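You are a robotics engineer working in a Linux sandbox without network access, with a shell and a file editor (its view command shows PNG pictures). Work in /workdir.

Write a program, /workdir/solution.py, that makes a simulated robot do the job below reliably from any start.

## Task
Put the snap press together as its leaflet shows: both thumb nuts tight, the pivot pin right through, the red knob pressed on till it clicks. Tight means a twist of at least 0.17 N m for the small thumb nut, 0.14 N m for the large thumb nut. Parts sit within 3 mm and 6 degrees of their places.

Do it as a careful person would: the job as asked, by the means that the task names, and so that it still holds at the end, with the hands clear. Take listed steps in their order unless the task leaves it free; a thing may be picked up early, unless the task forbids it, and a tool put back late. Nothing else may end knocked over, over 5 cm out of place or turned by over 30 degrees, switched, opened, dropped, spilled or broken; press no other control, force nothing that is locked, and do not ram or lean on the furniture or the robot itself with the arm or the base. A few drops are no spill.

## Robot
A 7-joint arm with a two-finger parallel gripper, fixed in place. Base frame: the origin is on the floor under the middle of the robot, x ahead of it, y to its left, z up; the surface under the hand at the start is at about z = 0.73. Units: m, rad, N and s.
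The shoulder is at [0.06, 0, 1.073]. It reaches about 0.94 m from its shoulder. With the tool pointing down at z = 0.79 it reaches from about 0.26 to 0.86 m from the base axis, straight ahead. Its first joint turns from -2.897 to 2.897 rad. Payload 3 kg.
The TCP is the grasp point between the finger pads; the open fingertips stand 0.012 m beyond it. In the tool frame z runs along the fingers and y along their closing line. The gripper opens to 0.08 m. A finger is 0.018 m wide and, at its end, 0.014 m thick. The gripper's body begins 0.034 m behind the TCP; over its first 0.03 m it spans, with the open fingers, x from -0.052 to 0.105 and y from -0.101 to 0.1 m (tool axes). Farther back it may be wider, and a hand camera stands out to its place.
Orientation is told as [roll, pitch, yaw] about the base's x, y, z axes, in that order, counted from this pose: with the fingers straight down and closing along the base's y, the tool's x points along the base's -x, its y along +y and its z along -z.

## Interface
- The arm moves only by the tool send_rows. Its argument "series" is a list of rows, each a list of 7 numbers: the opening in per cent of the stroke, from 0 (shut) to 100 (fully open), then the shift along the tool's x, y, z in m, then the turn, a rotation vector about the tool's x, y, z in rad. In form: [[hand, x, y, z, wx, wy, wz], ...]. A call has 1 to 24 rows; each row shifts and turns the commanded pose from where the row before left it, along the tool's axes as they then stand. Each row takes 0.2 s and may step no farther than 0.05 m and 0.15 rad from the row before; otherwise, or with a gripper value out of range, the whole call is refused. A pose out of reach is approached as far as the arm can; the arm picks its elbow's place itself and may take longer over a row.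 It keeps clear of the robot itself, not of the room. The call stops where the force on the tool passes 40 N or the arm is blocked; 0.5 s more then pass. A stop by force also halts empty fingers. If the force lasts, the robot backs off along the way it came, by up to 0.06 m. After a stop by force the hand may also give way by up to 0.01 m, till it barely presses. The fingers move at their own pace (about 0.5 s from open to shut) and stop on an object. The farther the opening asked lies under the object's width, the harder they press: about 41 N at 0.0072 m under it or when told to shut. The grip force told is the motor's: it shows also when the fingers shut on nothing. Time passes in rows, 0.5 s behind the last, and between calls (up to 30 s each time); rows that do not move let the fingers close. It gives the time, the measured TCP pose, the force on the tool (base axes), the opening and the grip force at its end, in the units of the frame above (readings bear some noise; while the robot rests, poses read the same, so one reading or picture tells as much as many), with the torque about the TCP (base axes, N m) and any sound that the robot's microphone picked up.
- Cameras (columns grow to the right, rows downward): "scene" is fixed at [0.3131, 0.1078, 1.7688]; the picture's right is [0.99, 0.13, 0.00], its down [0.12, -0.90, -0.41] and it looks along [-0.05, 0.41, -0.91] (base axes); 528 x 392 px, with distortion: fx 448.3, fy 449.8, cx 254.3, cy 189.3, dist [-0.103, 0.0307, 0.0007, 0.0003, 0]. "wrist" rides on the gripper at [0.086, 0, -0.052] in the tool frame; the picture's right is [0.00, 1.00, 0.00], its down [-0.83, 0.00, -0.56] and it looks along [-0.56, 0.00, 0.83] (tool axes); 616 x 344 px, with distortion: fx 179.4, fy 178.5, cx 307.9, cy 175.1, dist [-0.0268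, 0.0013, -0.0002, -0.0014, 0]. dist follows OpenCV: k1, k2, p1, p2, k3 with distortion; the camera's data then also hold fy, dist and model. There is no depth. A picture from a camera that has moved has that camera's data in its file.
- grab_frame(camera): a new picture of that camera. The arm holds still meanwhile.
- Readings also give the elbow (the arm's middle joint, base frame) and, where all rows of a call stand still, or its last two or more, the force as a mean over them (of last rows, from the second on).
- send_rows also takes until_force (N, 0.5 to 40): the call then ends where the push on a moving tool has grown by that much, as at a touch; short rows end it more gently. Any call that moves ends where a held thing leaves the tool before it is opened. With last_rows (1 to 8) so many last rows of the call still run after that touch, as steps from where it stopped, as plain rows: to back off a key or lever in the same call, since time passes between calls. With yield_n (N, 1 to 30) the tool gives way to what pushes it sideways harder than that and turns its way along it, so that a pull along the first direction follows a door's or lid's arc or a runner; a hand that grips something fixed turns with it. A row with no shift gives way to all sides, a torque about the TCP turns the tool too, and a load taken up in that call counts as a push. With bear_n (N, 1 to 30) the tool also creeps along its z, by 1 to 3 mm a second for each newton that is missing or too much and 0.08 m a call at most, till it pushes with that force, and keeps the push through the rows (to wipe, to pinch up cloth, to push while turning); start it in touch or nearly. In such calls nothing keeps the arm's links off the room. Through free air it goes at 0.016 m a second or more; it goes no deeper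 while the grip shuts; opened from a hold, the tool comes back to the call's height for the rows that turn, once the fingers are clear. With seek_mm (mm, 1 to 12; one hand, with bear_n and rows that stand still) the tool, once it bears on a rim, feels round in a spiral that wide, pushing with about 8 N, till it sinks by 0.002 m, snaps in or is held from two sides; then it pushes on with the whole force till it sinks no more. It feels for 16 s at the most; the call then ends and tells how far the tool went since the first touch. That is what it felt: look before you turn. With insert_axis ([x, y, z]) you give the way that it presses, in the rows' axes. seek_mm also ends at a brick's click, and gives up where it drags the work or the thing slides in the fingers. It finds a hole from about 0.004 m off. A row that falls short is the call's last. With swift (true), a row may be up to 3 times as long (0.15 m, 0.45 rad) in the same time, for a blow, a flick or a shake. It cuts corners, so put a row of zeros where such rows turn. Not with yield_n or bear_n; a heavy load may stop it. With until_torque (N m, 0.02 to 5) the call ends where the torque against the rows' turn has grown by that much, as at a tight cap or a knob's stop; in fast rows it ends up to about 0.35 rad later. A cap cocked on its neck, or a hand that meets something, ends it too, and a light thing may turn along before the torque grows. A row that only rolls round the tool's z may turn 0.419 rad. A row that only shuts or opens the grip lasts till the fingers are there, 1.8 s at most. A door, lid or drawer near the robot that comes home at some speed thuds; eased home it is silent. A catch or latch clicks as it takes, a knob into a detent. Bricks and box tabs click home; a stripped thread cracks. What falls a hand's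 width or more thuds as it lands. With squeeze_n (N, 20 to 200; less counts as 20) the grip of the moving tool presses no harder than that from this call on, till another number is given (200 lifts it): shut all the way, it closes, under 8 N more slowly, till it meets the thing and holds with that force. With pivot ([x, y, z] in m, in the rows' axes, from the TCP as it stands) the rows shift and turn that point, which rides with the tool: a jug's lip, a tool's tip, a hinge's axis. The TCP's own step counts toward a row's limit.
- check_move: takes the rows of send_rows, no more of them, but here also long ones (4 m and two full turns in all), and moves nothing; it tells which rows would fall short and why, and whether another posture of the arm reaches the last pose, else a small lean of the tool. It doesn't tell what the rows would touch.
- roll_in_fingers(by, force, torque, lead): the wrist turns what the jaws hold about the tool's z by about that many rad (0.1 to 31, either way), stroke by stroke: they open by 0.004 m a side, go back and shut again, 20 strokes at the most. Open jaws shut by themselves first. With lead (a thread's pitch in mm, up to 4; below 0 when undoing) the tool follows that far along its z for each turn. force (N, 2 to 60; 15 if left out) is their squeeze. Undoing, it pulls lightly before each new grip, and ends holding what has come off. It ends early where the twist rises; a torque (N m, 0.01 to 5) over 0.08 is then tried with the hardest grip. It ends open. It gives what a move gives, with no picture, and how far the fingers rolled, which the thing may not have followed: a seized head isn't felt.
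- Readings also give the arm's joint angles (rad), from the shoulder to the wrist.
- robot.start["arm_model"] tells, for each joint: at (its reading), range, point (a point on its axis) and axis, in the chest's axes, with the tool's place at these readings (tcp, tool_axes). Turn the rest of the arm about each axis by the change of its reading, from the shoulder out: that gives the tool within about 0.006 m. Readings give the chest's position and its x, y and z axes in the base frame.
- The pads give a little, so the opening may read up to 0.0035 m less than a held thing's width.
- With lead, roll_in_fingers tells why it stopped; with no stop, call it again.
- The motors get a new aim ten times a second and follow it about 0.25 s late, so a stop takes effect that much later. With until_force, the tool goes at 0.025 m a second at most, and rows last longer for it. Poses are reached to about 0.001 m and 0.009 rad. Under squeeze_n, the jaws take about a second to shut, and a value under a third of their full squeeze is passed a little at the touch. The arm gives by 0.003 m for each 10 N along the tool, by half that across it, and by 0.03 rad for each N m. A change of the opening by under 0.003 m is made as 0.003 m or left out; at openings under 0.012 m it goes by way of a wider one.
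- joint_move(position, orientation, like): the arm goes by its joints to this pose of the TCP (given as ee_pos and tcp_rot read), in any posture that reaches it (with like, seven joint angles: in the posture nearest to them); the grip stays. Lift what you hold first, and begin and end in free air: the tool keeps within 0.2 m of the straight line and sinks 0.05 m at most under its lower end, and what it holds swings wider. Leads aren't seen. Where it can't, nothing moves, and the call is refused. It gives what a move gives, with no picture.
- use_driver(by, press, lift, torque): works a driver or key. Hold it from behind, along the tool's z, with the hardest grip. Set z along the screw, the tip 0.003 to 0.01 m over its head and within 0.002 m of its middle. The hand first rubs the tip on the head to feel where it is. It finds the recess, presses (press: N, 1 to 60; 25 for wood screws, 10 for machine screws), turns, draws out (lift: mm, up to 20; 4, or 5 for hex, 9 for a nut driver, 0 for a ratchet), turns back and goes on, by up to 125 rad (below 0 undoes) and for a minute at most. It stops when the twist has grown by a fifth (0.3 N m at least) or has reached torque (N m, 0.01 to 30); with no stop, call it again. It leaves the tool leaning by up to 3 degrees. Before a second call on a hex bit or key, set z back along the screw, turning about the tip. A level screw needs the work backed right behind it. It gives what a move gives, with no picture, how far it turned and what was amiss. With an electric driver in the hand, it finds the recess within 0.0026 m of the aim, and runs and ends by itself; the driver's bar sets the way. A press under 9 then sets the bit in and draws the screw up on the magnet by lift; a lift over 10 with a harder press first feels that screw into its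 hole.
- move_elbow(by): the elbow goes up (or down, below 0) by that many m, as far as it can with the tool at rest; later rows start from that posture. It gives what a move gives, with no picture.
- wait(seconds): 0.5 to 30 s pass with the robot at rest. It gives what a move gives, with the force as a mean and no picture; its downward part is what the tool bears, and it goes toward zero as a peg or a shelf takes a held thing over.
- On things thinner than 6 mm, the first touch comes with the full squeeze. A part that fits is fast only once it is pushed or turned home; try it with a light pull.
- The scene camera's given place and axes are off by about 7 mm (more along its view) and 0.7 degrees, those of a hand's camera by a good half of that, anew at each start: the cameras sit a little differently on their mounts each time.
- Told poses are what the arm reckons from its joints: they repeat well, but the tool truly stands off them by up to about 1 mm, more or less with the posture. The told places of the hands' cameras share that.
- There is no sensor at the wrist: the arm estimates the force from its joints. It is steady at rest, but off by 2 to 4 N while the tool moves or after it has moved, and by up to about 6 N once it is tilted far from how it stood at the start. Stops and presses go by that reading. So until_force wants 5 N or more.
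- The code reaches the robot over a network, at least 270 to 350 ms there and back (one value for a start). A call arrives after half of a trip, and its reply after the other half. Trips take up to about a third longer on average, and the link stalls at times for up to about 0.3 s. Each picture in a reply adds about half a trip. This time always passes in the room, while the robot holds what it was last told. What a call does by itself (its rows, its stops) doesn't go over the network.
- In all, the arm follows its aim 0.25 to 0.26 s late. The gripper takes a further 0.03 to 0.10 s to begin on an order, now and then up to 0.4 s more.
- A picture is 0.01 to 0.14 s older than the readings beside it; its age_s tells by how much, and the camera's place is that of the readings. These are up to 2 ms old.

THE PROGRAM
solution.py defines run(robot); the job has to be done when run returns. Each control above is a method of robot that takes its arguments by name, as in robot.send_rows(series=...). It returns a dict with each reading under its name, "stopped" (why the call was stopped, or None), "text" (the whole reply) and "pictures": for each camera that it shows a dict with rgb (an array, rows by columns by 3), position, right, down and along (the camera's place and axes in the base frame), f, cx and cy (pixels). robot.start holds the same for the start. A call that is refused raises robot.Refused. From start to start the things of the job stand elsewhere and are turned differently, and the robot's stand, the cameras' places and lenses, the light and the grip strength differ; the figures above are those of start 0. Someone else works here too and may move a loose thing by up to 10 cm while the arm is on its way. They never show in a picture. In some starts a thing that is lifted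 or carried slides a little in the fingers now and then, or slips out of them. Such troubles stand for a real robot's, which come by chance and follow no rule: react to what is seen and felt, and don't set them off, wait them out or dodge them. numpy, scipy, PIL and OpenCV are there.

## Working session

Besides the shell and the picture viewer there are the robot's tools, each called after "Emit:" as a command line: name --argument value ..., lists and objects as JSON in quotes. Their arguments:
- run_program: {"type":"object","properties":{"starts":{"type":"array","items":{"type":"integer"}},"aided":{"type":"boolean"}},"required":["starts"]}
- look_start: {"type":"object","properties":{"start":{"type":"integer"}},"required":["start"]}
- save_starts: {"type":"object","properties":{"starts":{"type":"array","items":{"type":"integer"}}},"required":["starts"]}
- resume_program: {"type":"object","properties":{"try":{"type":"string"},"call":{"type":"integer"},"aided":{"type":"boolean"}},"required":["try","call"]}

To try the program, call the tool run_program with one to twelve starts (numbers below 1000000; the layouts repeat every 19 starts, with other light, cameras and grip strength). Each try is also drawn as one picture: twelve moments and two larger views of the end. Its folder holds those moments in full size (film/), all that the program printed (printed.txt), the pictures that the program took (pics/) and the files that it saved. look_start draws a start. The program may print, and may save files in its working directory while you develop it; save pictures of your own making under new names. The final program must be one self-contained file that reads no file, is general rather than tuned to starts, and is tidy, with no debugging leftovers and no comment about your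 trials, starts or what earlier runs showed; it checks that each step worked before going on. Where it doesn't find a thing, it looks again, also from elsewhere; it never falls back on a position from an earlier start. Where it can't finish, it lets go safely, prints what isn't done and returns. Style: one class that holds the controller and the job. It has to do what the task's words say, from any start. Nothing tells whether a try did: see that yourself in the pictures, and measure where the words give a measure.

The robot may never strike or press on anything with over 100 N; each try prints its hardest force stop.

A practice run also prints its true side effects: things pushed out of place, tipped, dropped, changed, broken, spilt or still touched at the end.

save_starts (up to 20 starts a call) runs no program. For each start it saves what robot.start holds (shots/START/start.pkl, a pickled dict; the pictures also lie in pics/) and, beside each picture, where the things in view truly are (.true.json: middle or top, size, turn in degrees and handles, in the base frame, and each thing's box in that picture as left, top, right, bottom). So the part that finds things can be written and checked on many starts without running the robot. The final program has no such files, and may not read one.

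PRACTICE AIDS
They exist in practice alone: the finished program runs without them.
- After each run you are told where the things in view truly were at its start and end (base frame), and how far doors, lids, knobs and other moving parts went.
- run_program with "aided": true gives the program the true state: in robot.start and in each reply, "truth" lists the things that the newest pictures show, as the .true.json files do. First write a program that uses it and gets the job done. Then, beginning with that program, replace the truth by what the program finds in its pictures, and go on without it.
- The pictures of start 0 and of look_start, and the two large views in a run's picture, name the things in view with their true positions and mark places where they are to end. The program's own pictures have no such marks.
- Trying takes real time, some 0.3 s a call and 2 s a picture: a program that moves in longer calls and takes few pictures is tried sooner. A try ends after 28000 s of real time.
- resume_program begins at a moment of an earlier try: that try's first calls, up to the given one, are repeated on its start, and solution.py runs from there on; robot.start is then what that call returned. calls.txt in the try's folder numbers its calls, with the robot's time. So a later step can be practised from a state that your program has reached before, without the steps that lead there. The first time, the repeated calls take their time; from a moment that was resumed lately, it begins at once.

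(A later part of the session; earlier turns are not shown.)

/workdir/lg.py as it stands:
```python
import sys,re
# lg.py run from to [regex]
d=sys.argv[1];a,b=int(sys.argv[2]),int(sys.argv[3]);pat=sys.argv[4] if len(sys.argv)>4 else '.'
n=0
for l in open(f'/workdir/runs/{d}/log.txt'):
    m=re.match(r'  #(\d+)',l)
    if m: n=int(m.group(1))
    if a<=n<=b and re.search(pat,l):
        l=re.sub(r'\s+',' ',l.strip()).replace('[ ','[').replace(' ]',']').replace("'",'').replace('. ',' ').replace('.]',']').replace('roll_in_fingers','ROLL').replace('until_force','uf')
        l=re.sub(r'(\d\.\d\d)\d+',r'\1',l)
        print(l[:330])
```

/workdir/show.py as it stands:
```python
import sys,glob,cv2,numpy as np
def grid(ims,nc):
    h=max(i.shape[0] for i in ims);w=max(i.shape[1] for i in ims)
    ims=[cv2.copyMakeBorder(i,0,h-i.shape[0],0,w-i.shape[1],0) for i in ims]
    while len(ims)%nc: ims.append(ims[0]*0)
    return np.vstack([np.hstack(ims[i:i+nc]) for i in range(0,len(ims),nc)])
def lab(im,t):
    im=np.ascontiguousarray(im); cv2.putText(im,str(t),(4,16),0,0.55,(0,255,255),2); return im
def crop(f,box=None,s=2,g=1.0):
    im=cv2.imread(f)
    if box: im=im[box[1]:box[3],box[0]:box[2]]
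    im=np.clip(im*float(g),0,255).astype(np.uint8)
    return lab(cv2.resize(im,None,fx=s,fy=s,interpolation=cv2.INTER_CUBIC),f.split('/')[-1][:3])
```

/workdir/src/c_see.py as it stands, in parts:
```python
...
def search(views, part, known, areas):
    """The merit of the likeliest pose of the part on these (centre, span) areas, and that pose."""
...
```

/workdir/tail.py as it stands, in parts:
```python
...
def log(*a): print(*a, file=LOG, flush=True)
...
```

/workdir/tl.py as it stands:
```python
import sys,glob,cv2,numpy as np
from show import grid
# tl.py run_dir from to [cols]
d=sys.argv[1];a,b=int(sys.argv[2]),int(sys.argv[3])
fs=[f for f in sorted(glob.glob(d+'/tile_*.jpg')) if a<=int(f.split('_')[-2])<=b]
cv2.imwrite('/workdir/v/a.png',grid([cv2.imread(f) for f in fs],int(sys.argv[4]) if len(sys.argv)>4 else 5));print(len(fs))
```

View /workdir/runs/017_start20/film.png

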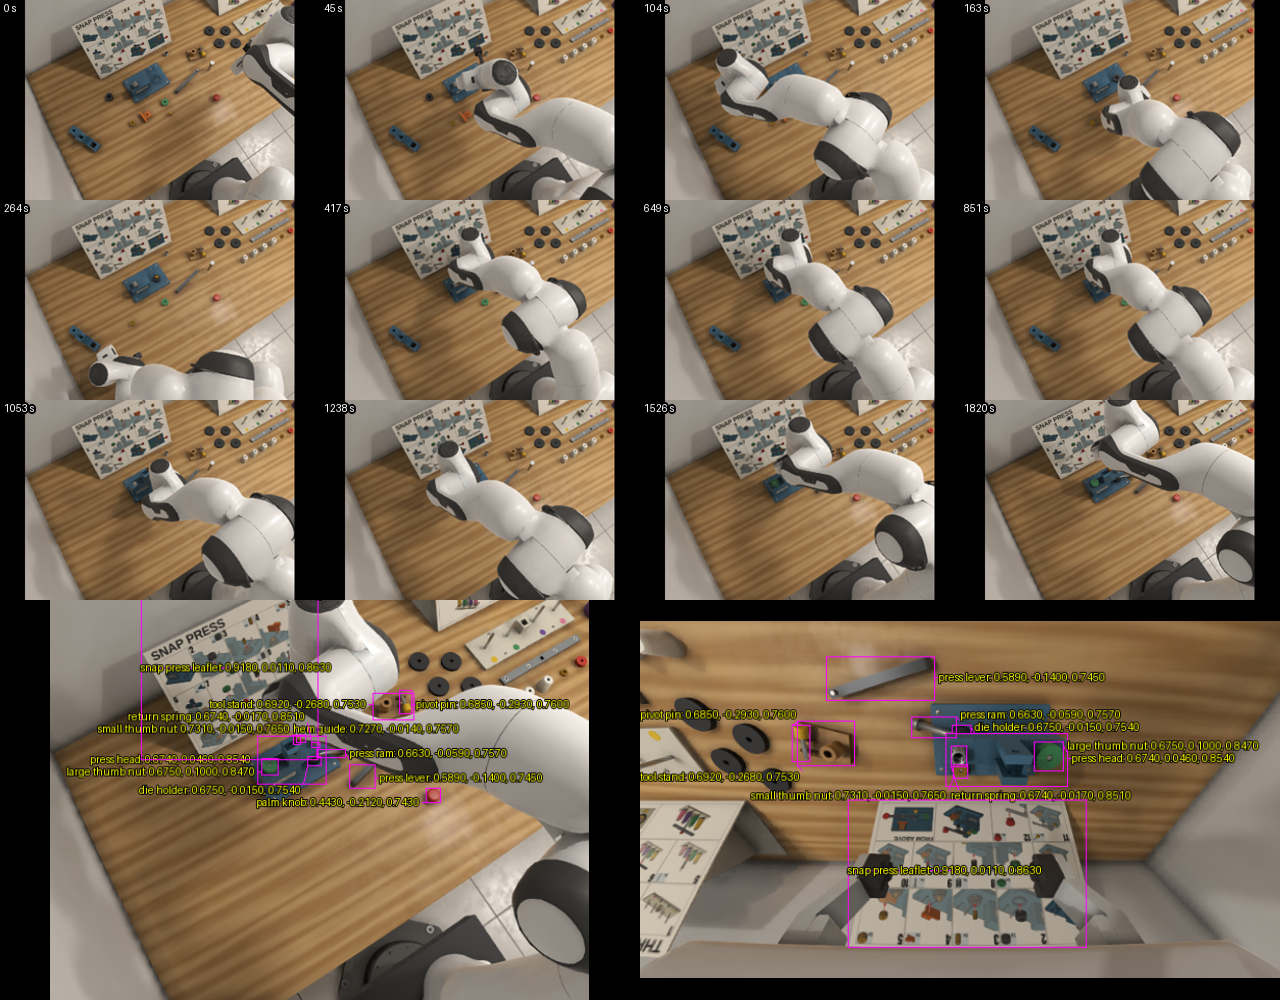

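```bash
cd /workdir && for s in 19 20 21 22 23 24 26 28; do echo "--- $s"; grep -B1 "^ !! \(fit\|tighten\|park\)" runs/017_start$s/log.txt | grep -v "^--" | sed 's/  */ /g; s/; the commanded.*one//' | cut -c1-170 | head -8; done
```

```text
--- 19
 #463 t1092 3 p=[-0.7 56.2 81.81] F=[ 0.9 0.5 -1.1] Tz=-0.10 w=34.7/0 
 !! tighten small thumb nut the small thumb nut does not get tight
 advance -> 23.3
 !! park press ram the press ram has something in the way of the fingers
 !! fit press ram the press ram has something in the way of the fingers
 advance -> 24.3
 !! park press ram the press ram has something in the way of the fingers
 !! fit press ram the press ram has something in the way of the fingers
--- 20
 colour -0.99
 !! fit die holder the die holder is not where it was
 #99 t205 19 p=[-90.32 -70.66 122.24] F=[-0.1 0.1 0.4] Tz=-0.07 w=0.0/24 stopped in row 8: the held thing left the tool heard: thud
 !! fit hem guide the hem guide slipped out of the fingers
 #160 t330 20 p=[-144.97 -69.25 156.86] F=[-0.3 0.5 1.2] Tz=-0.11 w=0.0/24 stopped in row 9: the held thing left the tool 
 !! fit small thumb nut the small thumb nut slipped out of the fingers
 #565 t1351 20 p=[ -0.64 0.01 242.5 ] F=[-0.7 -0.2 0.2] Tz=-0.11 w=0.0/24 stopped in row 18: the held thing left the tool heard: thud
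 !! fit press ram the press ram slipped out of the fingers
--- 21
--- 22
 #447 t1045 3 p=[ 0.11 56.13 81.63] F=[ 0.1 -1.7 0.8] Tz=-0.08 w=34.7/0 
 !! tighten small thumb nut the small thumb nut does not get tight
--- 23
--- 24
 #447 t1062 3 p=[-0.48 55.37 81.05] F=[ 1.4 1. -0.6] Tz=-0.01 w=35.2/0 
 !! tighten small thumb nut the small thumb nut does not get tight
 colour -0.97
 !! fit return spring the return spring is not where it was
--- 26
 #114 t228 12 p=[-19. 22.71 117.63] F=[-1.8 -1.3 0.9] Tz=0.21 w=0.0/19 stopped in row 8: the held thing left the tool heard: thud
 !! fit small thumb nut the small thumb nut slipped out of the fingers
 #542 t1331 24 p=[ 4.37 -185.36 184.78] F=[ 0.3 -0.3 0.9] Tz=0.13 w=0.0/18 stopped in row 7: the held thing left the tool heard: thud
 !! fit press lever the press lever slipped out of the fingers
 parking press lever: cost 50.28 w14 hold [56.57 0. 18.11] goal [-293.04 -166.97 -0.26][ -0.1 -0.1 -45. ] lean 10 heading -315 (0.9s)
 !! park press lever the press lever lies where the hand cannot get at it
 !! fit press lever the press lever lies where the hand cannot get at it
 parking press lever: cost 50.28 w14 hold [56.57 0. 18.11] goal [-293.04 -166.97 -0.26][ -0.1 -0.1 -45. ] lean 10 heading -315 (0.9s)
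--- 28
```

```bash
cd /workdir && cat > sm.py <<'EOF'
import sys,re,glob
# summary of each step: time, inspect values
for d in sorted(glob.glob(f'/workdir/runs/{sys.argv[1]}*')):
    print('---',d.split('/')[-1]);cur=None;out=[];t=0
    for l in open(d+'/log.txt'):
        m=re.match(r'  #\d+ t(\d+)',l)
        if m: t=int(m.group(1))
        if l.startswith('=='):
            w=l.split();out.append([f"{w[1]} {' '.join(w[2:-2])} #{w[-1]} t{t}:"])
        elif out:
            if 'inspect ->' in l: out[-1].append('i'+l.split()[-1]+f'({sup},{col})')
            elif 'advance ->' in l: out[-1].append('a'+l.split()[-1])
            elif 'seek_mm' in l: out[-1].append('SEEK')
            elif 'until_torque' in l: out[-1].append('T' if 'torque grew' in l else 't')
            elif l.startswith(' !!') and 'work' not in l: out[-1].append('!!')
            elif l.startswith(' parking'): pass
            elif l.startswith(' plan'): cost=l.split('cost ')[1].split()[0]
            m=re.search(r'fit .* s=([\d.]+)',l)
            if m: sup=m.group(1)[1:]
            if 'MOVED' in l: out[-1].append('M'+re.sub(r'\s+',',',re.search(r'd=\[\s*(.*?)\s*\]',l).group(1)))
            if 'colour' in l: col=l.split()[-1].replace('0.','.')
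    for o in out:
        s=' '.join(o)
        if re.search(sys.argv[2] if len(sys.argv)>2 else '.',s): print(s[:420])
EOF
python3 sm.py 017 'tighten small' | sed 's/(\.[0-9]*,\.[0-9]*)//g; s/ a-\?[01]\.[0-9]//g; s/ M[-0-9.,]*//g'
```

```text
--- 017_start19
tighten small thumb nut #132 t250: i5.4 i3.4 i0.2 t t t t t i0.1 t t t t t i-0.0 t t t t T i-0.0 t t T t t i-0.0 T t t t t i-0.0 t t t t t i-0.0 t t t t t i-0.0 t t t t t i0.0 t t t t 
tighten small thumb nut #465 t1095: i-0.0 t t t t t i-0.0 t t t t T i-0.0 t t t t t i-0.0 t t t t t i-0.0 t t t t t i0.0 t t t t t i-0.0 t t t t t i-0.0 t T T i-0.0
--- 017_start20
tighten small thumb nut #193 t392: i5.6 i3.5 i0.3 t t t t t i0.2 t t t t t i0.0 t t t t t i0.0 t t t t t i0.1 t t t t t i0.0 t t t t t i0.1 t t T T i0.1
--- 017_start21
tighten small thumb nut #154 t300: i5.4 i3.4 i0.3 t t t t t i0.2 t T T i0.1
--- 017_start22
tighten small thumb nut #115 t211: i5.6 i3.2 i0.2 t t t t t i0.1 t t t t T i0.0 t t t t t i0.0 t t t t t i0.0 t t t t t i0.0 t t t t t i0.1 t t t t t i0.0 t t t t t i0.0 t t t t t i0.0(.
tighten small thumb nut #449 t1048: i-0.0 t t t t t i0.0 t t t t t i0.0 t t t t t i0.0 t t t t t i0.1 t t t t t i0.0 t t t t t i0.0 t t t T t i0.0 t t t T T i0.1
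--- 017_start23
tighten small thumb nut #135 t266: i5.9 i3.2 i0.3 t t t t t i-0.0 T T i-0.0
--- 017_start24
tighten small thumb nut #123 t237: i5.6 i3.1 i0.3 t t t t t i0.1 t t t t t i0.0 t t t t t i0.1 t t t t t i0.0 t t t t t i0.0 t t t t t i0.0 t t t t t i0.0 t t t t t i0.0 t t t t t i0.0(
tighten small thumb nut #449 t1065: i-0.0 t T t t t i0.0 T t t t t i0.0 t T t t t i0.0 t T t T i-0.0
--- 017_start25
--- 017_start26
tighten small thumb nut #148 t295: i6.1 i3.5 i0.2 t t t t t i0.0 t t t t t i-0.0 t t t t t i-0.1 t t t t t i-0.1 t t t t t i-0.0 T t t t t i-0.0 t t T T i-0.0
--- 017_start27
--- 017_start28
tighten small thumb nut #123 t248: i5.9 i3.9 i0.3 t t t t t i0.1 t t t t t i-0.0 t t t t t i0.0 t t t t t i0.0 t T t t t i0.0 t t t t t i-0.0 t T t t t i0.1 t t t t t i0.0 t t t t T i0
```

```bash
cd /workdir && python3 lg.py 017_start22 115 200 | cut -c1-150 | grep -v "register\|colour" | sed 's/; the commanded.*//' | head -75
```

```text
#118 t220 22 p=[-0.03 55.83 67.73] F=[0.1 -1.3 -0.1] Tz=-0.11 w=33.9/0
#119 t222 4 {uf: 7} p=[0.33 55.75 55.33] F=[-0.4 -0.7 -0.2] Tz=-0.06 w=33.9/0
advance -> -0.1
#120 t229 24 p=[0.33 56.17 55.43] F=[-0.4 1.6 -0.3] Tz=0.03 w=24.1/20
#121 t235 24 p=[0.4 55.82 55.33] F=[-0.9 -0.6 0.1] Tz=0.00 w=24.1/19
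#122 t242 24 p=[-0.23 56.17 55.23] F=[-4.2 2 -1] Tz=-0.06 w=23.8/17
#123 t248 24 p=[-0.3 55.82 55.33] F=[0.2 -1.1 -1.1] Tz=-0.04 w=24.1/19
#124 t252 14 p=[-0.16 55.82 54.93] F=[-0.3 -0.6 0.5] Tz=-0.02 w=35.0/0
#125 t253 3 p=[0.31 55.93 90.43] F=[-0.4 -0.3 -0.9] Tz=0.01 w=35.0/0
refit small thumb nut s=0.88 MOVED from 0.72 d=[0.1 0.06 3.21] r=[-0 0.4 -0] -> [0.05 56.04 29.21][0 0.4 -14.9] 0.3s
inspect -> 3.2
#128 t258 6 p=[-0.52 54.91 65.14] F=[-0.5 -1.3 -0.3] Tz=0.13 w=35.0/0
#129 t259 5 {uf: 7} p=[-0.66 55.6 53.13] F=[0.8 -1.5 0.7] Tz=0.10 w=35.0/0
advance -> 0.1
#130 t267 24 p=[-0.87 56.1 53.03] F=[-0.6 -0.1 -0.9] Tz=0.04 w=23.8/17
#131 t273 24 p=[-0.87 56.38 52.93] F=[-0.6 5.8 0.1] Tz=-0.10 w=24.1/20
#132 t279 24 p=[-0.3 56.52 53.03] F=[-0.9 2.8 -0.3] Tz=0.05 w=24.1/19
#133 t286 24 p=[-0.16 56.52 52.73] F=[0.3 3.5 -0.3] Tz=-0.05 w=24.1/20
#134 t289 14 p=[-0.73 55.11 52.83] F=[-0.6 -1 -0.5] Tz=0.02 w=35.0/0
#135 t291 3 p=[-1.03 55.43 88.03] F=[0.5 -0.4 -1.1] Tz=-0.09 w=35.0/0
refit small thumb nut s=0.83 d=[-0.36 -0.41 0.2] r=[-0 0 -0] -> [-0.46 55.69 26.2][-0 0 -14.9] 0.3s
inspect -> 0.2
#138 t298 20 p=[-0.52 55.19 63.73] F=[-0.2 -0.5 0.4] Tz=0.02 w=35.0/0
#139 t299 5 {uf: 7} p=[-0.37 55.18 52.43] F=[-0.4 -0.8 0.9] Tz=0.03 w=35.0/0
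advance -> 0.6
#140 t306 24 p=[-0.23 55.6 51.93] F=[0.4 -1.8 -0.4] Tz=-0.05 w=23.8/20
#141 t313 24 p=[-0.94 55.03 52.03] F=[-0.4 -0.3 -0.9] Tz=-0.04 w=35.0/0
#142 t320 24 p=[-0.23 55.6 51.83] F=[1.1 3.3 -0.4] Tz=-0.08 w=23.8/19
#143 t327 24 p=[-0.3 55.53 51.83] F=[-0.4 -0.5 -0.6] Tz=-0.03 w=34.7/0
#144 t329 4 p=[-0.73 55.53 51.93] F=[0.4 -0.6 0.3] Tz=-0.07 w=34.7/0
#145 t332 9 p=[-0.38 55.33 59.03] F=[-0 0.4 -0.2] Tz=0.12 w=34.7/0
#146 t334 5 {uf: 7} p=[-0.44 54.96 47.14] F=[-0 0.1 0.8] Tz=0.06 w=34.7/0
advance -> 0.5
#147 t335 3 p=[-0.02 55.1 47.34] F=[1.3 0.1 0.6] Tz=0.02 w=24.1/29
#148 t338 8 {until_torque: 0.38} p=[-0.3 55.1 47.24] F=[1.1 -1.2 0.8] Tz=0.00 w=24.1/29
#149 t339 3 p=[-0.3 55.1 47.24] F=[0.5 -1.3 0.7] Tz=0.03 w=35.0/0
#150 t341 3 p=[-0.72 55.24 46.73] F=[-0.4 -0.8 -0.4] Tz=-0.07 w=35.0/0
#151 t342 3 p=[-0.01 55.24 46.64] F=[1.8 -0.7 -0.5] Tz=0.00 w=23.8/29
#152 t345 8 {until_torque: 0.38} p=[-0.51 55.03 46.64] F=[0.4 0.4 0.4] Tz=0.02 w=23.8/29
#153 t346 3 p=[-0.44 55.1 46.63] F=[0.2 0.2 0.4] Tz=0.02 w=35.0/0
#154 t348 3 p=[-1.01 55.24 47.03] F=[0.2 0.1 0.1] Tz=0.00 w=35.0/0
#155 t350 3 p=[-0.37 55.17 46.93] F=[2.3 0.2 0.1] Tz=-0.05 w=24.1/29
#156 t352 8 {until_torque: 0.38} p=[-0.58 55.24 46.83] F=[-0.4 -0.1 -0.8] Tz=-0.07 w=24.1/29
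#157 t354 3 p=[-0.44 55.24 46.83] F=[-0.3 -0.1 -0.8] Tz=-0.05 w=35.3/0
#158 t356 3 p=[-0.93 55.31 47.13] F=[-0.2 -0.8 -0.6] Tz=-0.02 w=35.3/0
#159 t357 3 p=[-0.37 55.31 46.93] F=[2 -0.8 -0.5] Tz=0.01 w=23.8/29
#160 t360 8 {until_torque: 0.38} p=[-0.51 55.31 46.93] F=[0.6 -0.7 -0.4] Tz=-0.12 w=23.8/29
#161 t361 3 p=[-0.51 55.31 46.93] F=[0.3 -0.6 -0.3] Tz=-0.13 w=34.7/0
#162 t363 3 p=[-0.86 55.38 47.23] F=[-0.1 -0 -0] Tz=-0.15 w=34.7/0
#163 t364 3 p=[-0.37 55.45 47.23] F=[2.4 0 -0.2] Tz=-0.06 w=24.4/29
#164 t367 8 {until_torque: 0.38} p=[-0.51 55.45 47.23] F=[0.1 0.7 -0.5] Tz=-0.11 w=24.4/29
#165 t368 3 p=[-0.65 55.31 47.13] F=[0.1 -0.2 -0.1] Tz=-0.12 w=35.3/0
#166 t370 3 p=[-0.58 55.38 47.03] F=[0.6 -0.2 -0.9] Tz=-0.05 w=35.3/0
#167 t371 3 p=[-0.67 55.35 81.43] F=[0.2 0.2 -1.1] Tz=0.02 w=35.3/0
refit small thumb nut s=0.79 d=[-0.46 0.57 0.14] r=[0 -0 -0] -> [-0.3 56.67 26.14][0 -0 -14.9] 0.2s
inspect -> 0.1
#170 t376 8 p=[-0.38 55.33 64.03] F=[0 -1 -0.2] Tz=-0.08 w=35.3/0
#171 t378 5 {uf: 7} p=[-0.37 55.46 52.33] F=[0.1 0.3 1.4] Tz=-0.04 w=35.3/0
advance -> 0.7
#172 t385 24 p=[-0.44 55.25 52.23] F=[-0.3 0.3 0.5] Tz=0.04 w=23.8/18
#173 t393 24 p=[0.48 55.18 52.34] F=[0.3 -1 -0.7] Tz=-0.02 w=35.0/0
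#174 t400 24 p=[-0.23 55.46 52.33] F=[-0 0.8 0.7] Tz=-0.01 w=23.8/20
#175 t408 24 p=[-0.3 55.67 51.93] F=[-0.5 -0.1 -0.3] Tz=0.00 w=34.7/0
#176 t410 4 p=[-0.09 55.46 52.23] F=[0.8 -0.4 0.4] Tz=0.08 w=34.7/0
#177 t412 9 p=[0.19 55.75 58.53] F=[-0.4 0.3 -0.3] Tz=0.05 w=34.7/0
#178 t414 5 {uf: 7} p=[0.13 55.81 47.03] F=[0.4 -0.4 0.4] Tz=0.00 w=34.7/0
advance -> 0.6
#179 t416 3 p=[-0.16 55.67 46.93] F=[-1.6 -0.6 0.3] Tz=-0.05 w=24.1/30
#180 t419 8 {until_torque: 0.38} p=[-0.37 55.59 46.83] F=[-1.2 0.6 -0.1] Tz=0.32 w=23.8/29
#181 t421 3 p=[-0.37 55.59 46.83] F=[-0.6 0.1 -0.2] Tz=0.09 w=34.7/0
#182 t422 3 p=[-0.09 56.02 46.53] F=[0.4 -0.1 0.2] Tz=-0.10 w=34.7/0
#183 t424 3 p=[-0.16 56.23 46.83] F=[1.1 0.4 0.2] Tz=-0.15 w=24.4/29
#184 t427 8 {until_torque: 0.38} p=[-0.23 56.16 46.83] F=[-0.1 -0.3 -0.7] Tz=0.22 w=23.8/29
#185 t429 3 p=[-0.23 56.16 46.83] F=[0 -0.7 -0.3] Tz=0.01 w=34.7/0
#186 t430 3 p=[0.06 55.88 46.93] F=[0.2 -1.1 -0.5] Tz=0.10 w=34.7/0
```

```bash
cd /workdir && python3 sm.py 017 'tighten large' | sed 's/(\.[0-9]*,\.[0-9]*)//g; s/ a-\?[01]\.[0-9]//g; s/ M[-0-9.,]*//g' | grep -v "^---"; for s in 19 20 21 22 23 24 26 28; do grep until_torque runs/017_start$s/log.txt | head -1 | sed 's/.*w=//' | cut -c1-8; done | tr '\n' ' '; grep -l "ROLL\|roll_in" runs/*/log.txt; grep -h "roll_in" runs/01[0-4]*/log.txt | sed 's/  */ /g' | cut -c1-420 | tail -12
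```

```text
tighten large thumb nut #750 t1758: i7.5 i5.5 i3.5 i0.5 t t t t t i0.2 t T T i0.1
tighten large thumb nut #474 t1081: i6.9 i4.9 i3.5 i2.3 i0.2 T T i0.1
tighten large thumb nut #286 t640: i7.1 i4.9 i3.6 i0.3 t t t t t i0.2 t t t T T i-0.2
tighten large thumb nut #745 t1728: i7.4 i4.3 i2.9 i0.5 t t t t t i0.2 t T T i0.1
tighten large thumb nut #249 t550: i8.1 i5.2 i3.5 i2.7 i0.1 T T i0.1
tighten large thumb nut #612 t1437: i7.7 i5.1 i3.3 i2.1 i0.1 T T i-0.0
tighten large thumb nut #420 t963: i8.1 i6.8 i5.0 i3.4 i1.9 T T i0.3
tighten large thumb nut #498 t1182: i7.1 i5.4 i3.4 i0.5 t t t t t i0.4 t t t t T i0.2 t T T i0.2
24.1/24  23.8/30  23.5/44  24.1/29  23.5/38  24.3/24  24.1/25  24.1/31  runs/011_start12/log.txt
runs/012_start12/log.txt
runs/012_start5/log.txt
runs/013_start5/log.txt
 #337 t1493 roll_in_fingers {'by': np.float64(1.6), 'force': 15, 'torque': 0.196, 'lead': 1.25} p=[-115.28 0.2 136.14] F=[-0.1 1.4 -0.6] Tz=-0.16 w=50.3 fingers rolled: 1.606 strokes: 2
 #339 t1504 roll_in_fingers {'by': np.float64(1.6), 'force': 15, 'torque': 0.196, 'lead': 1.25} p=[-115.88 0.81 136.33] F=[-0.3 2.4 -0.5] Tz=-0.16 w=50.3 fingers rolled: 1.606 strokes: 2
 #268 t1272 roll_in_fingers {'by': 0.4, 'force': 15, 'torque': 0.24, 'lead': 1.0} p=[ 0.19 55.54 47.76] F=[-0.2 1.2 0.3] Tz=-0.12 w=37.7 the twist at the wrist rose to the torque asked for fingers rolled: 0.14 strokes: 2
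 #270 t1280 roll_in_fingers {'by': 0.4, 'force': 15, 'torque': 0.24, 'lead': 1.0} p=[ 0.09 55.94 47.56] F=[-0.2 2.3 -0.4] Tz=-0.07 w=38.5 fingers rolled: 0.401 strokes: 1
 #272 t1293 roll_in_fingers {'by': 0.4, 'force': 30, 'torque': 0.24, 'lead': 1.0} p=[ 0.19 56.34 48.26] F=[-0.2 2. 1.3] Tz=-0.06 w=37.7 the twist at the wrist rose to the torque asked for fingers rolled: 0.14 strokes: 2
 #274 t1308 roll_in_fingers {'by': 0.4, 'force': 30, 'torque': 0.24, 'lead': 1.0} p=[ 0.49 55.74 47.76] F=[-0.8 0.9 -1.1] Tz=-0.10 w=38.5 fingers rolled: 0.401 strokes: 2
 #276 t1316 roll_in_fingers {'by': 0.4, 'force': 30, 'torque': 0.35, 'lead': 1.0} p=[-0.21 56.54 47.86] F=[ 0.1 1.2 -0. ] Tz=-0.06 w=38.5 fingers rolled: 0.401 strokes: 1
 #278 t1324 roll_in_fingers {'by': 0.4, 'force': 30, 'torque': 0.5, 'lead': 1.0} p=[ 0.09 55.64 48.06] F=[-0.1 2. 1. ] Tz=-0.06 w=38.5 fingers rolled: 0.401 strokes: 1
 #280 t1331 roll_in_fingers {'by': 0.4, 'force': 40, 'torque': 0.7, 'lead': 1.0} p=[ 0.39 56.34 48.26] F=[-1. 1.6 0.3] Tz=-0.16 w=38.5 fingers rolled: 0.401 strokes: 1
 #282 t1338 roll_in_fingers {'by': 0.4, 'force': 40, 'torque': 1.0, 'lead': 1.0} p=[ 0.09 55.64 47.76] F=[ 0.4 1.1 -1. ] Tz=-0.16 w=38.5 fingers rolled: 0.401 strokes: 1
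 #284 t1345 roll_in_fingers {'by': 0.4, 'force': 40, 'torque': 1.5, 'lead': 1.0} p=[ 0.29 56.44 47.76] F=[0.1 2.1 0.6] Tz=-0.22 w=38.5 fingers rolled: 0.401 strokes: 1
 #286 t1353 roll_in_fingers {'by': 0.4, 'force': 15, 'torque': 0.24, 'lead': 1.0} p=[ 0.19 56.04 48.16] F=[-0.1 1. -1.5] Tz=-0.16 w=38.5 fingers rolled: 0.401 strokes: 1
```

```bash
cd /workdir && cat > tq.py <<'EOF'
import sys,re,glob
for d in sorted(glob.glob(f'/workdir/runs/{sys.argv[1]}*')):
    L=[l for l in open(d+'/log.txt')];out=''
    for i,l in enumerate(L):
        if l.startswith('== tighten'): out+='\n  '+l.split()[2]+':'
        if 'inspect ->' in l and out and not out.endswith('|'): out+='|'
        if 'until_torque' in l:
            g=lambda x: float(re.search(r'Tz=(\S+)',x).group(1))
            m=re.search(r'stopped in row (\d+)',l)
            out+=f" {'T'+m.group(1) if m else round(100*(g(l)-g(L[i+1])))}"
    print(d.split('/')[-1],out[:520])
EOF
python3 tq.py 017
```

```text
017_start19 
  small:| -13 8 -4 -12 13| 17 13 15 19 27| 35 14 30 24 T9| 38 22 T9 33 21| T9 18 18 25 13| 8 11 16 11 12| 0 23 20 17 15| 12 8 18 8 33| 9 8 2 7 -6| 2 10 8 9 4
  small:| 4 11 1 4 4| 2 -1 -9 -5 T3| 2 2 -1 18 3| 6 1 -1 1 -3| -13 -11 4 3 3| 1 4 -10 1 -2| 4 0 -7 1 0| -2 T5 T3|
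  large:| 1 1 -1 0 18| 29 T8 T7|
017_start20 
  small:| -1 -1 -2 -3 -2| 9 12 12 8 5| 0 -1 0 -4 -8| -6 5 -2 -1 0| 4 8 4 -5 4| 8 10 10 7 6| 14 14 T3 T3|
  large:| T8 T8|
017_start21 
  small:| -1 -5 0 2 -2| 53 T7 T7|
  large:| 4 2 2 2 0| 1 5 5 T9 T8|
017_start22 
  small:| -3 0 -2 1 1| 23 21 25 24 T8| 15 8 12 9 13| 13 11 6 8 10| 0 5 5 6 6| -1 2 1 -1 -2| -2 1 -1 -4 -4| -5 -10 -2 1 -4| -7 0 0 -8 1| 0 -11 -5 0 4
  small:| -6 6 3 -5 6| 7 7 0 7 7| 7 2 8 -1 5| 5 4 7 2 6| -4 1 11 1 0| 11 5 17 3 8| 13 13 13 T3 12| 15 12 10 T3 T3|
  large:| 7 3 2 5 3| 7 T3 T3|
017_start23 
  small:| -2 -2 -1 3 0| T8 T7|
  large:| T2 T3|
017_start24 
  small:| 1 0 3 2 -1| 24 28 24 24 18| 15 11 19 12 12| 7 -6 3 10 -1| -1 2 4 -4 5| 4 -1 -1 7 7| 8 10 5 9 2| 7 2 2 7 9| 6 11 13 12 14| 13 T3 12 7 16
  small:| 4 T3 5 17 6| T3 17 4 17 7| 15 T7 22 22 18| 5 T4 13 T4|
  large:| T6 T6|
017_start25 
017_start26 
  small:| -1 4 0 -1 2| 9 7 -1 5 1| -2 -2 -4 9 0| 8 4 10 6 2| 14 0 7 13 6| T3 5 11 14 11| 19 17 T4 T4|
  large:| T2 T2|
017_start27 
017_start28 
  small:| -2 1 1 -3 -2| 24 12 4 9 27| 13 11 0 8 6| -5 -4 -3 -3 0| -9 T3 0 -5 -5| -14 -1 1 -3 2| -3 T3 6 -3 3| -1 7 1 2 5| 6 -1 0 -1 T3| T3 4 T3|
  large:| 3 4 1 5 7| 1 2 13 13 T6| 12 T3 T3|
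```

```bash
cd /workdir && grep -n "==\|!!" runs/017_start19/log.txt | grep -A12 "fit press ram" | cut -c1-100 | head -8; n=$(grep "== fit press ram" runs/017_start19/log.txt | head -1 | awk '{print $NF}'); python3 lg.py 017_start19 $n $((n+50)) | sed 's/; the commanded.*//' | cut -c1-200 | head -48; grep "search press ram" runs/017_start19/log.txt | head -3; python3 tl.py runs/017_start19 $n $((n+25)) 4
```

```text
1011:== fit press ram state 858
1022: !! park press ram the press ram has something in the way of the fingers
1023: !! fit press ram the press ram has something in the way of the fingers
1024: !! work  the press ram has something in the way of the fingers
1025:== recover  state 864
1034:== find press ram state 870
1039:== fit press ram state 879
1049: !! park press ram the press ram has something in the way of the fingers
#859 t2080 24 p=[-131.18 126.84 151.53] F=[1.1 -0.2 1.5] Tz=-0.17 w=22.1/0
#860 t2082 4 p=[-130.82 126.72 68.13] F=[-1.1 1.5 1.1] Tz=-0.02 w=22.1/0
fit press ram s=0.66 d(tool)=[-1.18 -0.13 -0.42] r=[0.1 0.3 -0.6] -> [-128.65 77.14 12.11][-63.4 60.8 76.6]
colour 0.89
#863 t2085 1 p=[-130.68 125.73 53.53] F=[-0.8 0.2 1.4] Tz=-0.24 w=22.1/0
#864 t2087 7 {uf: 7} p=[-132.04 131.17 51.63] F=[-1.1 -0.6 0.6] Tz=-0.15 w=22.1/0 stopped in row 6: the arm was blocked (hand on something outside)
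advance -> 23.3
!! park press ram the press ram has something in the way of the fingers
!! fit press ram the press ram has something in the way of the fingers
!! work the press ram has something in the way of the fingers
== recover state 864
#865 t2088 3 p=[-130.98 131.53 50.63] F=[-1.8 0.8 0.7] Tz=-0.21 w=31.9/0 the wrist leant on something, up to 9 N hardest press of base, trunk or arm so far: 45 N stops so far: 1
#866 t2090 4 p=[-131.08 131.37 100.43] F=[-0.1 0.4 0.1] Tz=-0.17 w=31.9/0 the wrist leant on something, up to 5 N hardest press of base, trunk or arm so far: 45 N stops so far: 1
#867 t2096 24 p=[-40.11 41.64 211.34] F=[-1.2 1.3 -0.6] Tz=-0.06 w=79.8/0 hardest press of base, trunk or arm so far: 45 N stops so far: 1
#868 t2099 12 p=[0.63 1.8 179.1] F=[2.2 -4.7 17.3] Tz=0.24 w=79.2/0 hardest press of base, trunk or arm so far: 45 N stops so far: 1
register 0.91 [-0.2 0.2 -0.2]
refit return spring s=0.73 d=[0.83 -0.92 0.14] r=[0 -0 0] -> [0.52 1.01 107.85][0 0 105.1] 0.2s
colour 0.95
inspect -> 0.1
== find press ram state 870
#871 t2105 13 p=[-102.19 15.7 193.58] F=[1.3 -0.3 0.1] Tz=-0.09 w=79.8/0 hardest press of base, trunk or arm so far: 45 N stops so far: 1
#874 t2112 21 p=[-102.21 15.42 155.08] F=[-0.9 0.1 1.7] Tz=-0.04 w=79.8/0 hardest press of base, trunk or arm so far: 45 N stops so far: 1
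#877 t2118 21 p=[-102.46 15.7 198.28] F=[-2.3 1.2 0.7] Tz=-0.13 w=79.8/0 hardest press of base, trunk or arm so far: 45 N stops so far: 1
search press ram 1.85 [-129.52 81.51 2.45][-56.5 54 78.9] 3.6s
== fit press ram state 879
plan press ram: cost 50.20 w22 hold [-0 -0 84] goal [-0.16 -0.05 61.71][0 0 135.1] lean 0 heading -315 (0.7s)
parking press ram: cost 9.16 w12 hold [-6 -0 34] goal [-380.48 -289.2 5.65][11.2 85.5 -12] lean 4 heading -285 (4.3s)
parking press ram: cost 9.16 w12 hold [-6 -0 34] goal [-380.48 -289.2 5.65][11.2 85.5 -12] lean 4 heading -285 (5.1s)
#880 t2138 13 p=[-130.81 111.73 58.82] F=[-0.8 -0.4 1.5] Tz=0.01 w=22.4/0 hardest press of base, trunk or arm so far: 45 N stops so far: 1
fit press ram s=0.82 d(tool)=[-0.45 -0.09 -0.2] r=[0 -1.2 -0.2] -> [-129.46 80.73 3.32][-57.6 54.8 78.6]
colour 0.92
#883 t2141 1 p=[-130.89 111.94 44.92] F=[-1 -0 1.4] Tz=-0.27 w=22.4/0 hardest press of base, trunk or arm so far: 45 N stops so far: 1
#884 t2143 7 {uf: 7} p=[-130.47 116.04 43.83] F=[-0.4 -0.7 1.1] Tz=-0.22 w=22.4/0 stopped in row 5: the arm was blocked (hand on something outside)
advance -> 24.3
!! park press ram the press ram has something in the way of the fingers
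!! fit press ram the press ram has something in the way of the fingers
!! work the press ram has something in the way of the fingers
== recover state 884
#885 t2144 3 p=[-129.69 115.27 42.72] F=[-1 -0.3 0.8] Tz=-0.21 w=32.5/0 the wrist leant on something, up to 9 N hardest press of base, trunk or arm so far: 53 N stops so far: 2
#886 t2146 4 p=[-130.29 115.33 91.43] F=[0.1 0.3 0.6] Tz=-0.06 w=32.5/0 the wrist leant on something, up to 5 N hardest press of base, trunk or arm so far: 53 N stops so far: 2
#887 t2152 24 p=[-40.18 35.91 209.74] F=[-0.1 0 -0.8] Tz=-0.17 w=79.8/0 hardest press of base, trunk or arm so far: 53 N stops so far: 2
#888 t2155 12 p=[0.28 0.32 178.9] F=[3 -5 17] Tz=0.04 w=79.2/0 hardest press of base, trunk or arm so far: 53 N stops so far: 2
register 0.90 [-0.3 0.3 -0.3]
refit return spring s=0.75 MOVED from 0.56 d=[0.01 -0.97 2.76] r=[0 -1 -0] -> [0.73 0.44 110.47][0.9 -0.7 105.1] 0.2s
colour 0.95
inspect -> 2.8
== find press ram state 890
#891 t2160 13 p=[-105.79 13.64 193.38] F=[0.4 -0.2 1.8] Tz=-0.04 w=79.8/0 hardest press of base, trunk or arm so far: 53 N stops so far: 2
    search press ram 1.59 [-129.01   78.34   12.31][-63.1  61.3  76.1] 10.4s
    search press ram 1.85 [-129.52   81.51    2.45][-56.5  54.   78.9] 3.6s
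    search press ram 1.81 [-130.04   82.02    1.05][-55.4  53.4  79.1] 2.6s
4
```

View /workdir/runs/017_start19/film.png

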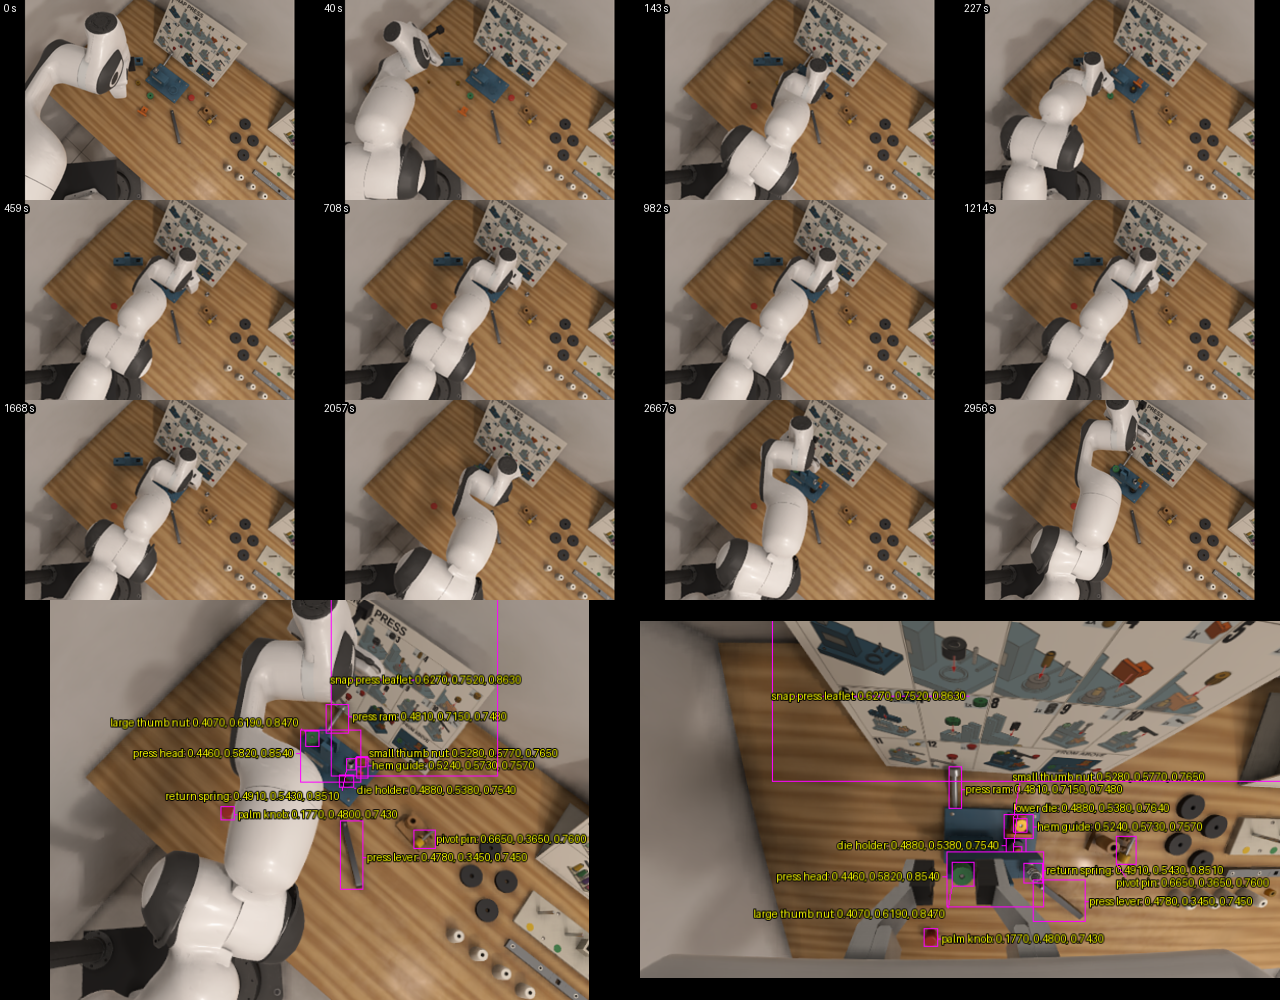

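```bash
cd /workdir && for s in 19 20 21 22 23 24 26 28; do grep "search" runs/017_start$s/log.txt | sed -n 3,13p | sed 's/ *search //; s/\[.*//' | awk '{printf "%s:%s ", substr($(NF-1),1,4), $NF}' ; echo; done; python3 sm.py 017_start2[1348] '^(fit|push)' | sed 's/ #[0-9]* t[0-9]*//' | cut -c1-150; grep -A16 "== fit press head" runs/017_start21/log.txt | grep "#" | cut -c1-120 | tail -4
```

```text
head:2.55 guid:2.89 nut:3.02 knob:2.74 leve:2.52 hold:2.74 pin:2.31 nut:2.97 die:2.69 ram:1.59 spri:2.42 
head:2.45 guid:2.82 nut:2.97 knob:2.59 leve:2.41 hold:2.70 pin:2.33 nut:2.81 die:2.69 ram:2.18 spri:2.34 
head:2.48 guid:2.58 nut:2.81 knob:2.89 leve:2.45 hold:2.81 pin:2.43 nut:2.83 die:2.38 ram:2.27 spri:2.46 
head:2.36 guid:2.75 nut:2.90 knob:2.64 leve:2.50 hold:2.81 pin:2.34 nut:2.71 die:2.75 ram:2.42 spri:2.26 
head:2.59 guid:2.70 nut:2.98 knob:2.89 leve:2.50 hold:2.68 pin:2.37 nut:2.76 die:2.51 ram:2.31 spri:2.55 
head:2.47 guid:2.86 nut:2.90 knob:2.61 leve:2.36 hold:2.86 pin:2.28 nut:2.77 die:2.70 ram:2.35 spri:2.55 
head:2.46 guid:2.54 nut:2.99 knob:2.58 leve:2.59 hold:2.84 pin:2.38 nut:2.87 die:2.71 ram:2.30 spri:2.51 
head:2.34 guid:2.58 nut:1.93 knob:2.50 leve:2.61 hold:2.78 pin:2.27 nut:2.39 die:2.53 ram:2.40 spri:2.30 
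--- 017_start21
fit die holder: a0.7 M-0.3,0.11,-0.07 a0.9 i-0.0(.78,.99)
fit lower die: a-0.0 a1.1 i0.1(.80,.95)
fit hem guide: a0.6 a-0.3 i0.1(.93,.96)
fit small thumb nut: a0.4 M-0.82,0.01,0.65 a5.8 M0.35,0.34,5.76 i5.8(.86,.95)
fit press head: a-0.3 M-0.8,0.34,0.21 a23.2 SEEK a0.9 i0.2(.72,.87)
fit large thumb nut: a-0.2 a15.9 SEEK a1.0 M-0.9,-0.95,6.94 i6.9(.94,.98)
fit return spring: a-0.2 a-1.2 M-0.82,0.87,-1.72 i-1.7(.76,.93)
fit press ram: a0.3 M-0.,0.05,-0.21 a-1.4 i-0.0(.81,.92)
fit press lever: a1.0 a-2.2 a1.0 i0.7(.78,.93)
fit pivot pin: a0.1 M0.78,-0.05,-0.45 a1.5 M-0.92,-0.32,-4.21 i4.2(.90,.96)
push_through : a-0.5
fit palm knob: a-0.7 M-0.22,0.07,0.09 a-2.4
--- 017_start23
fit die holder: a-0.7 a0.6 i0.1(.76,.98)
fit lower die: a0.6 a-0.2 i-0.0(.85,.93)
fit hem guide: a0.3 M-0.42,0.29,-0.24 a0.0 i-0.3(.88,.99)
fit small thumb nut: a-0.9 a6.1 M-0.45,0.43,5.9 i5.9(.83,.88)
fit press head: a-0.0 a-0.4 i-0.4(.71,.84)
fit large thumb nut: a-0.3 a7.9 M0.16,0.43,8.06 i8.1(.88,.97)
fit return spring: a0.4 a-0.4 i-0.0(.78,.95)
fit press ram: a-0.0 a-0.4 i-0.1(.83,.89)
fit press lever: a-0.9 a-0.0 a0.2 i0.4(.83,.97)
fit pivot pin: a-0.2 a-0.0 M-1.09,-1.32,-2.01 i2.0(.90,.97)
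push_through : a-0.6
fit palm knob: a-0.5 a-0.2
--- 017_start24
fit die holder: a-0.1 a3.4 SEEK a1.0 i0.0(.85,.99)
fit lower die: a-0.2 a0.0 i0.1(.83,.95)
fit hem guide: a-0.1 a-0.0 i-0.1(.95,.98)
fit small thumb nut: a-0.1 a6.1 M0.47,0.29,5.24 i5.2(.85,.95)
fit press head: a0.7 a-0.1 i-0.1(.80,.75)
fit large thumb nut: a-0.3 a7.8 M-0.05,0.17,8.11 i8.1(.82,.97)
fit return spring: !!
fit return spring: a0.1 a-0.2 i0.1(.62,.96)
fit press ram: a-1.1 a0.2 i-0.0(.74,.91)
fit press lever: a-0.6 a-2.2 a0.7 i-0.3(.89,.98)
fit pivot pin: a-0.1 a-1.2 M-0.79,-0.38,-2.35 i2.3(.94,.97)
push_through : a-0.6
fit palm knob: a-0.8 M0.01,0.22,0.13 a0.4
--- 017_start28
fit die holder: a-0.1 M-0.12,0.19,-0.14 a3.0 M0.02,0.08,-0.04 SEEK a1.0 i0.0(.77,.99)
fit lower die: a0.0 M-0.61,0.16,-0.23 a-0.0 i0.0(.82,.94)
fit hem guide: a0.9 a-0.3 i-0.0(.92,.98)
fit small thumb nut: a0.1 M-1.17,0.35,0.7 a5.5 M0.7,0.11,5.28 i5.3(.84,.95)
fit press head: a-0.1 a21.9 SEEK M0.41,-0.01,0.03 a1.1 i-0.3(.68,.76)
fit large thumb nut: a0.2 a7.8 M0.28,-0.6,7.18 i7.2(.76,.97)
fit return spring: a-0.1 a-0.6 i0.2(.72,.95)
fit press ram: a-0.4 a-1.4 i-0.2(.68,.91)
fit press lever: a-0.0 a-2.0 a-0.3 i1.1(.78,.99)
fit pivot pin: a0.3 a-1.6 M-1.19,-1.67,-3.58 i3.6(.90,.97)
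push_through : a-1.7
fit palm knob: a-0.9 M-0.08,0.36,-0.26 a-0.9
  #238 t552 3  p=[-249.4   -37.13   84.08] F=[-0.7  0.7  0.4] Tz=-0.18 w=36.1/44  
  #239 t553 3  p=[-249.24  -37.11  114.48] F=[ 0.1 -1.  -4.5] Tz=-0.06 w=36.1/44  
  #240 t557 14  p=[-60.49  -0.37 234.51] F=[ 0.2  0.8 -5. ] Tz=-0.10 w=36.1/44  
  #243 t561 2  p=[-59.47   0.51 215.92] F=[-0.5 -1.  -3.9] Tz=0.03 w=36.1/44  
```

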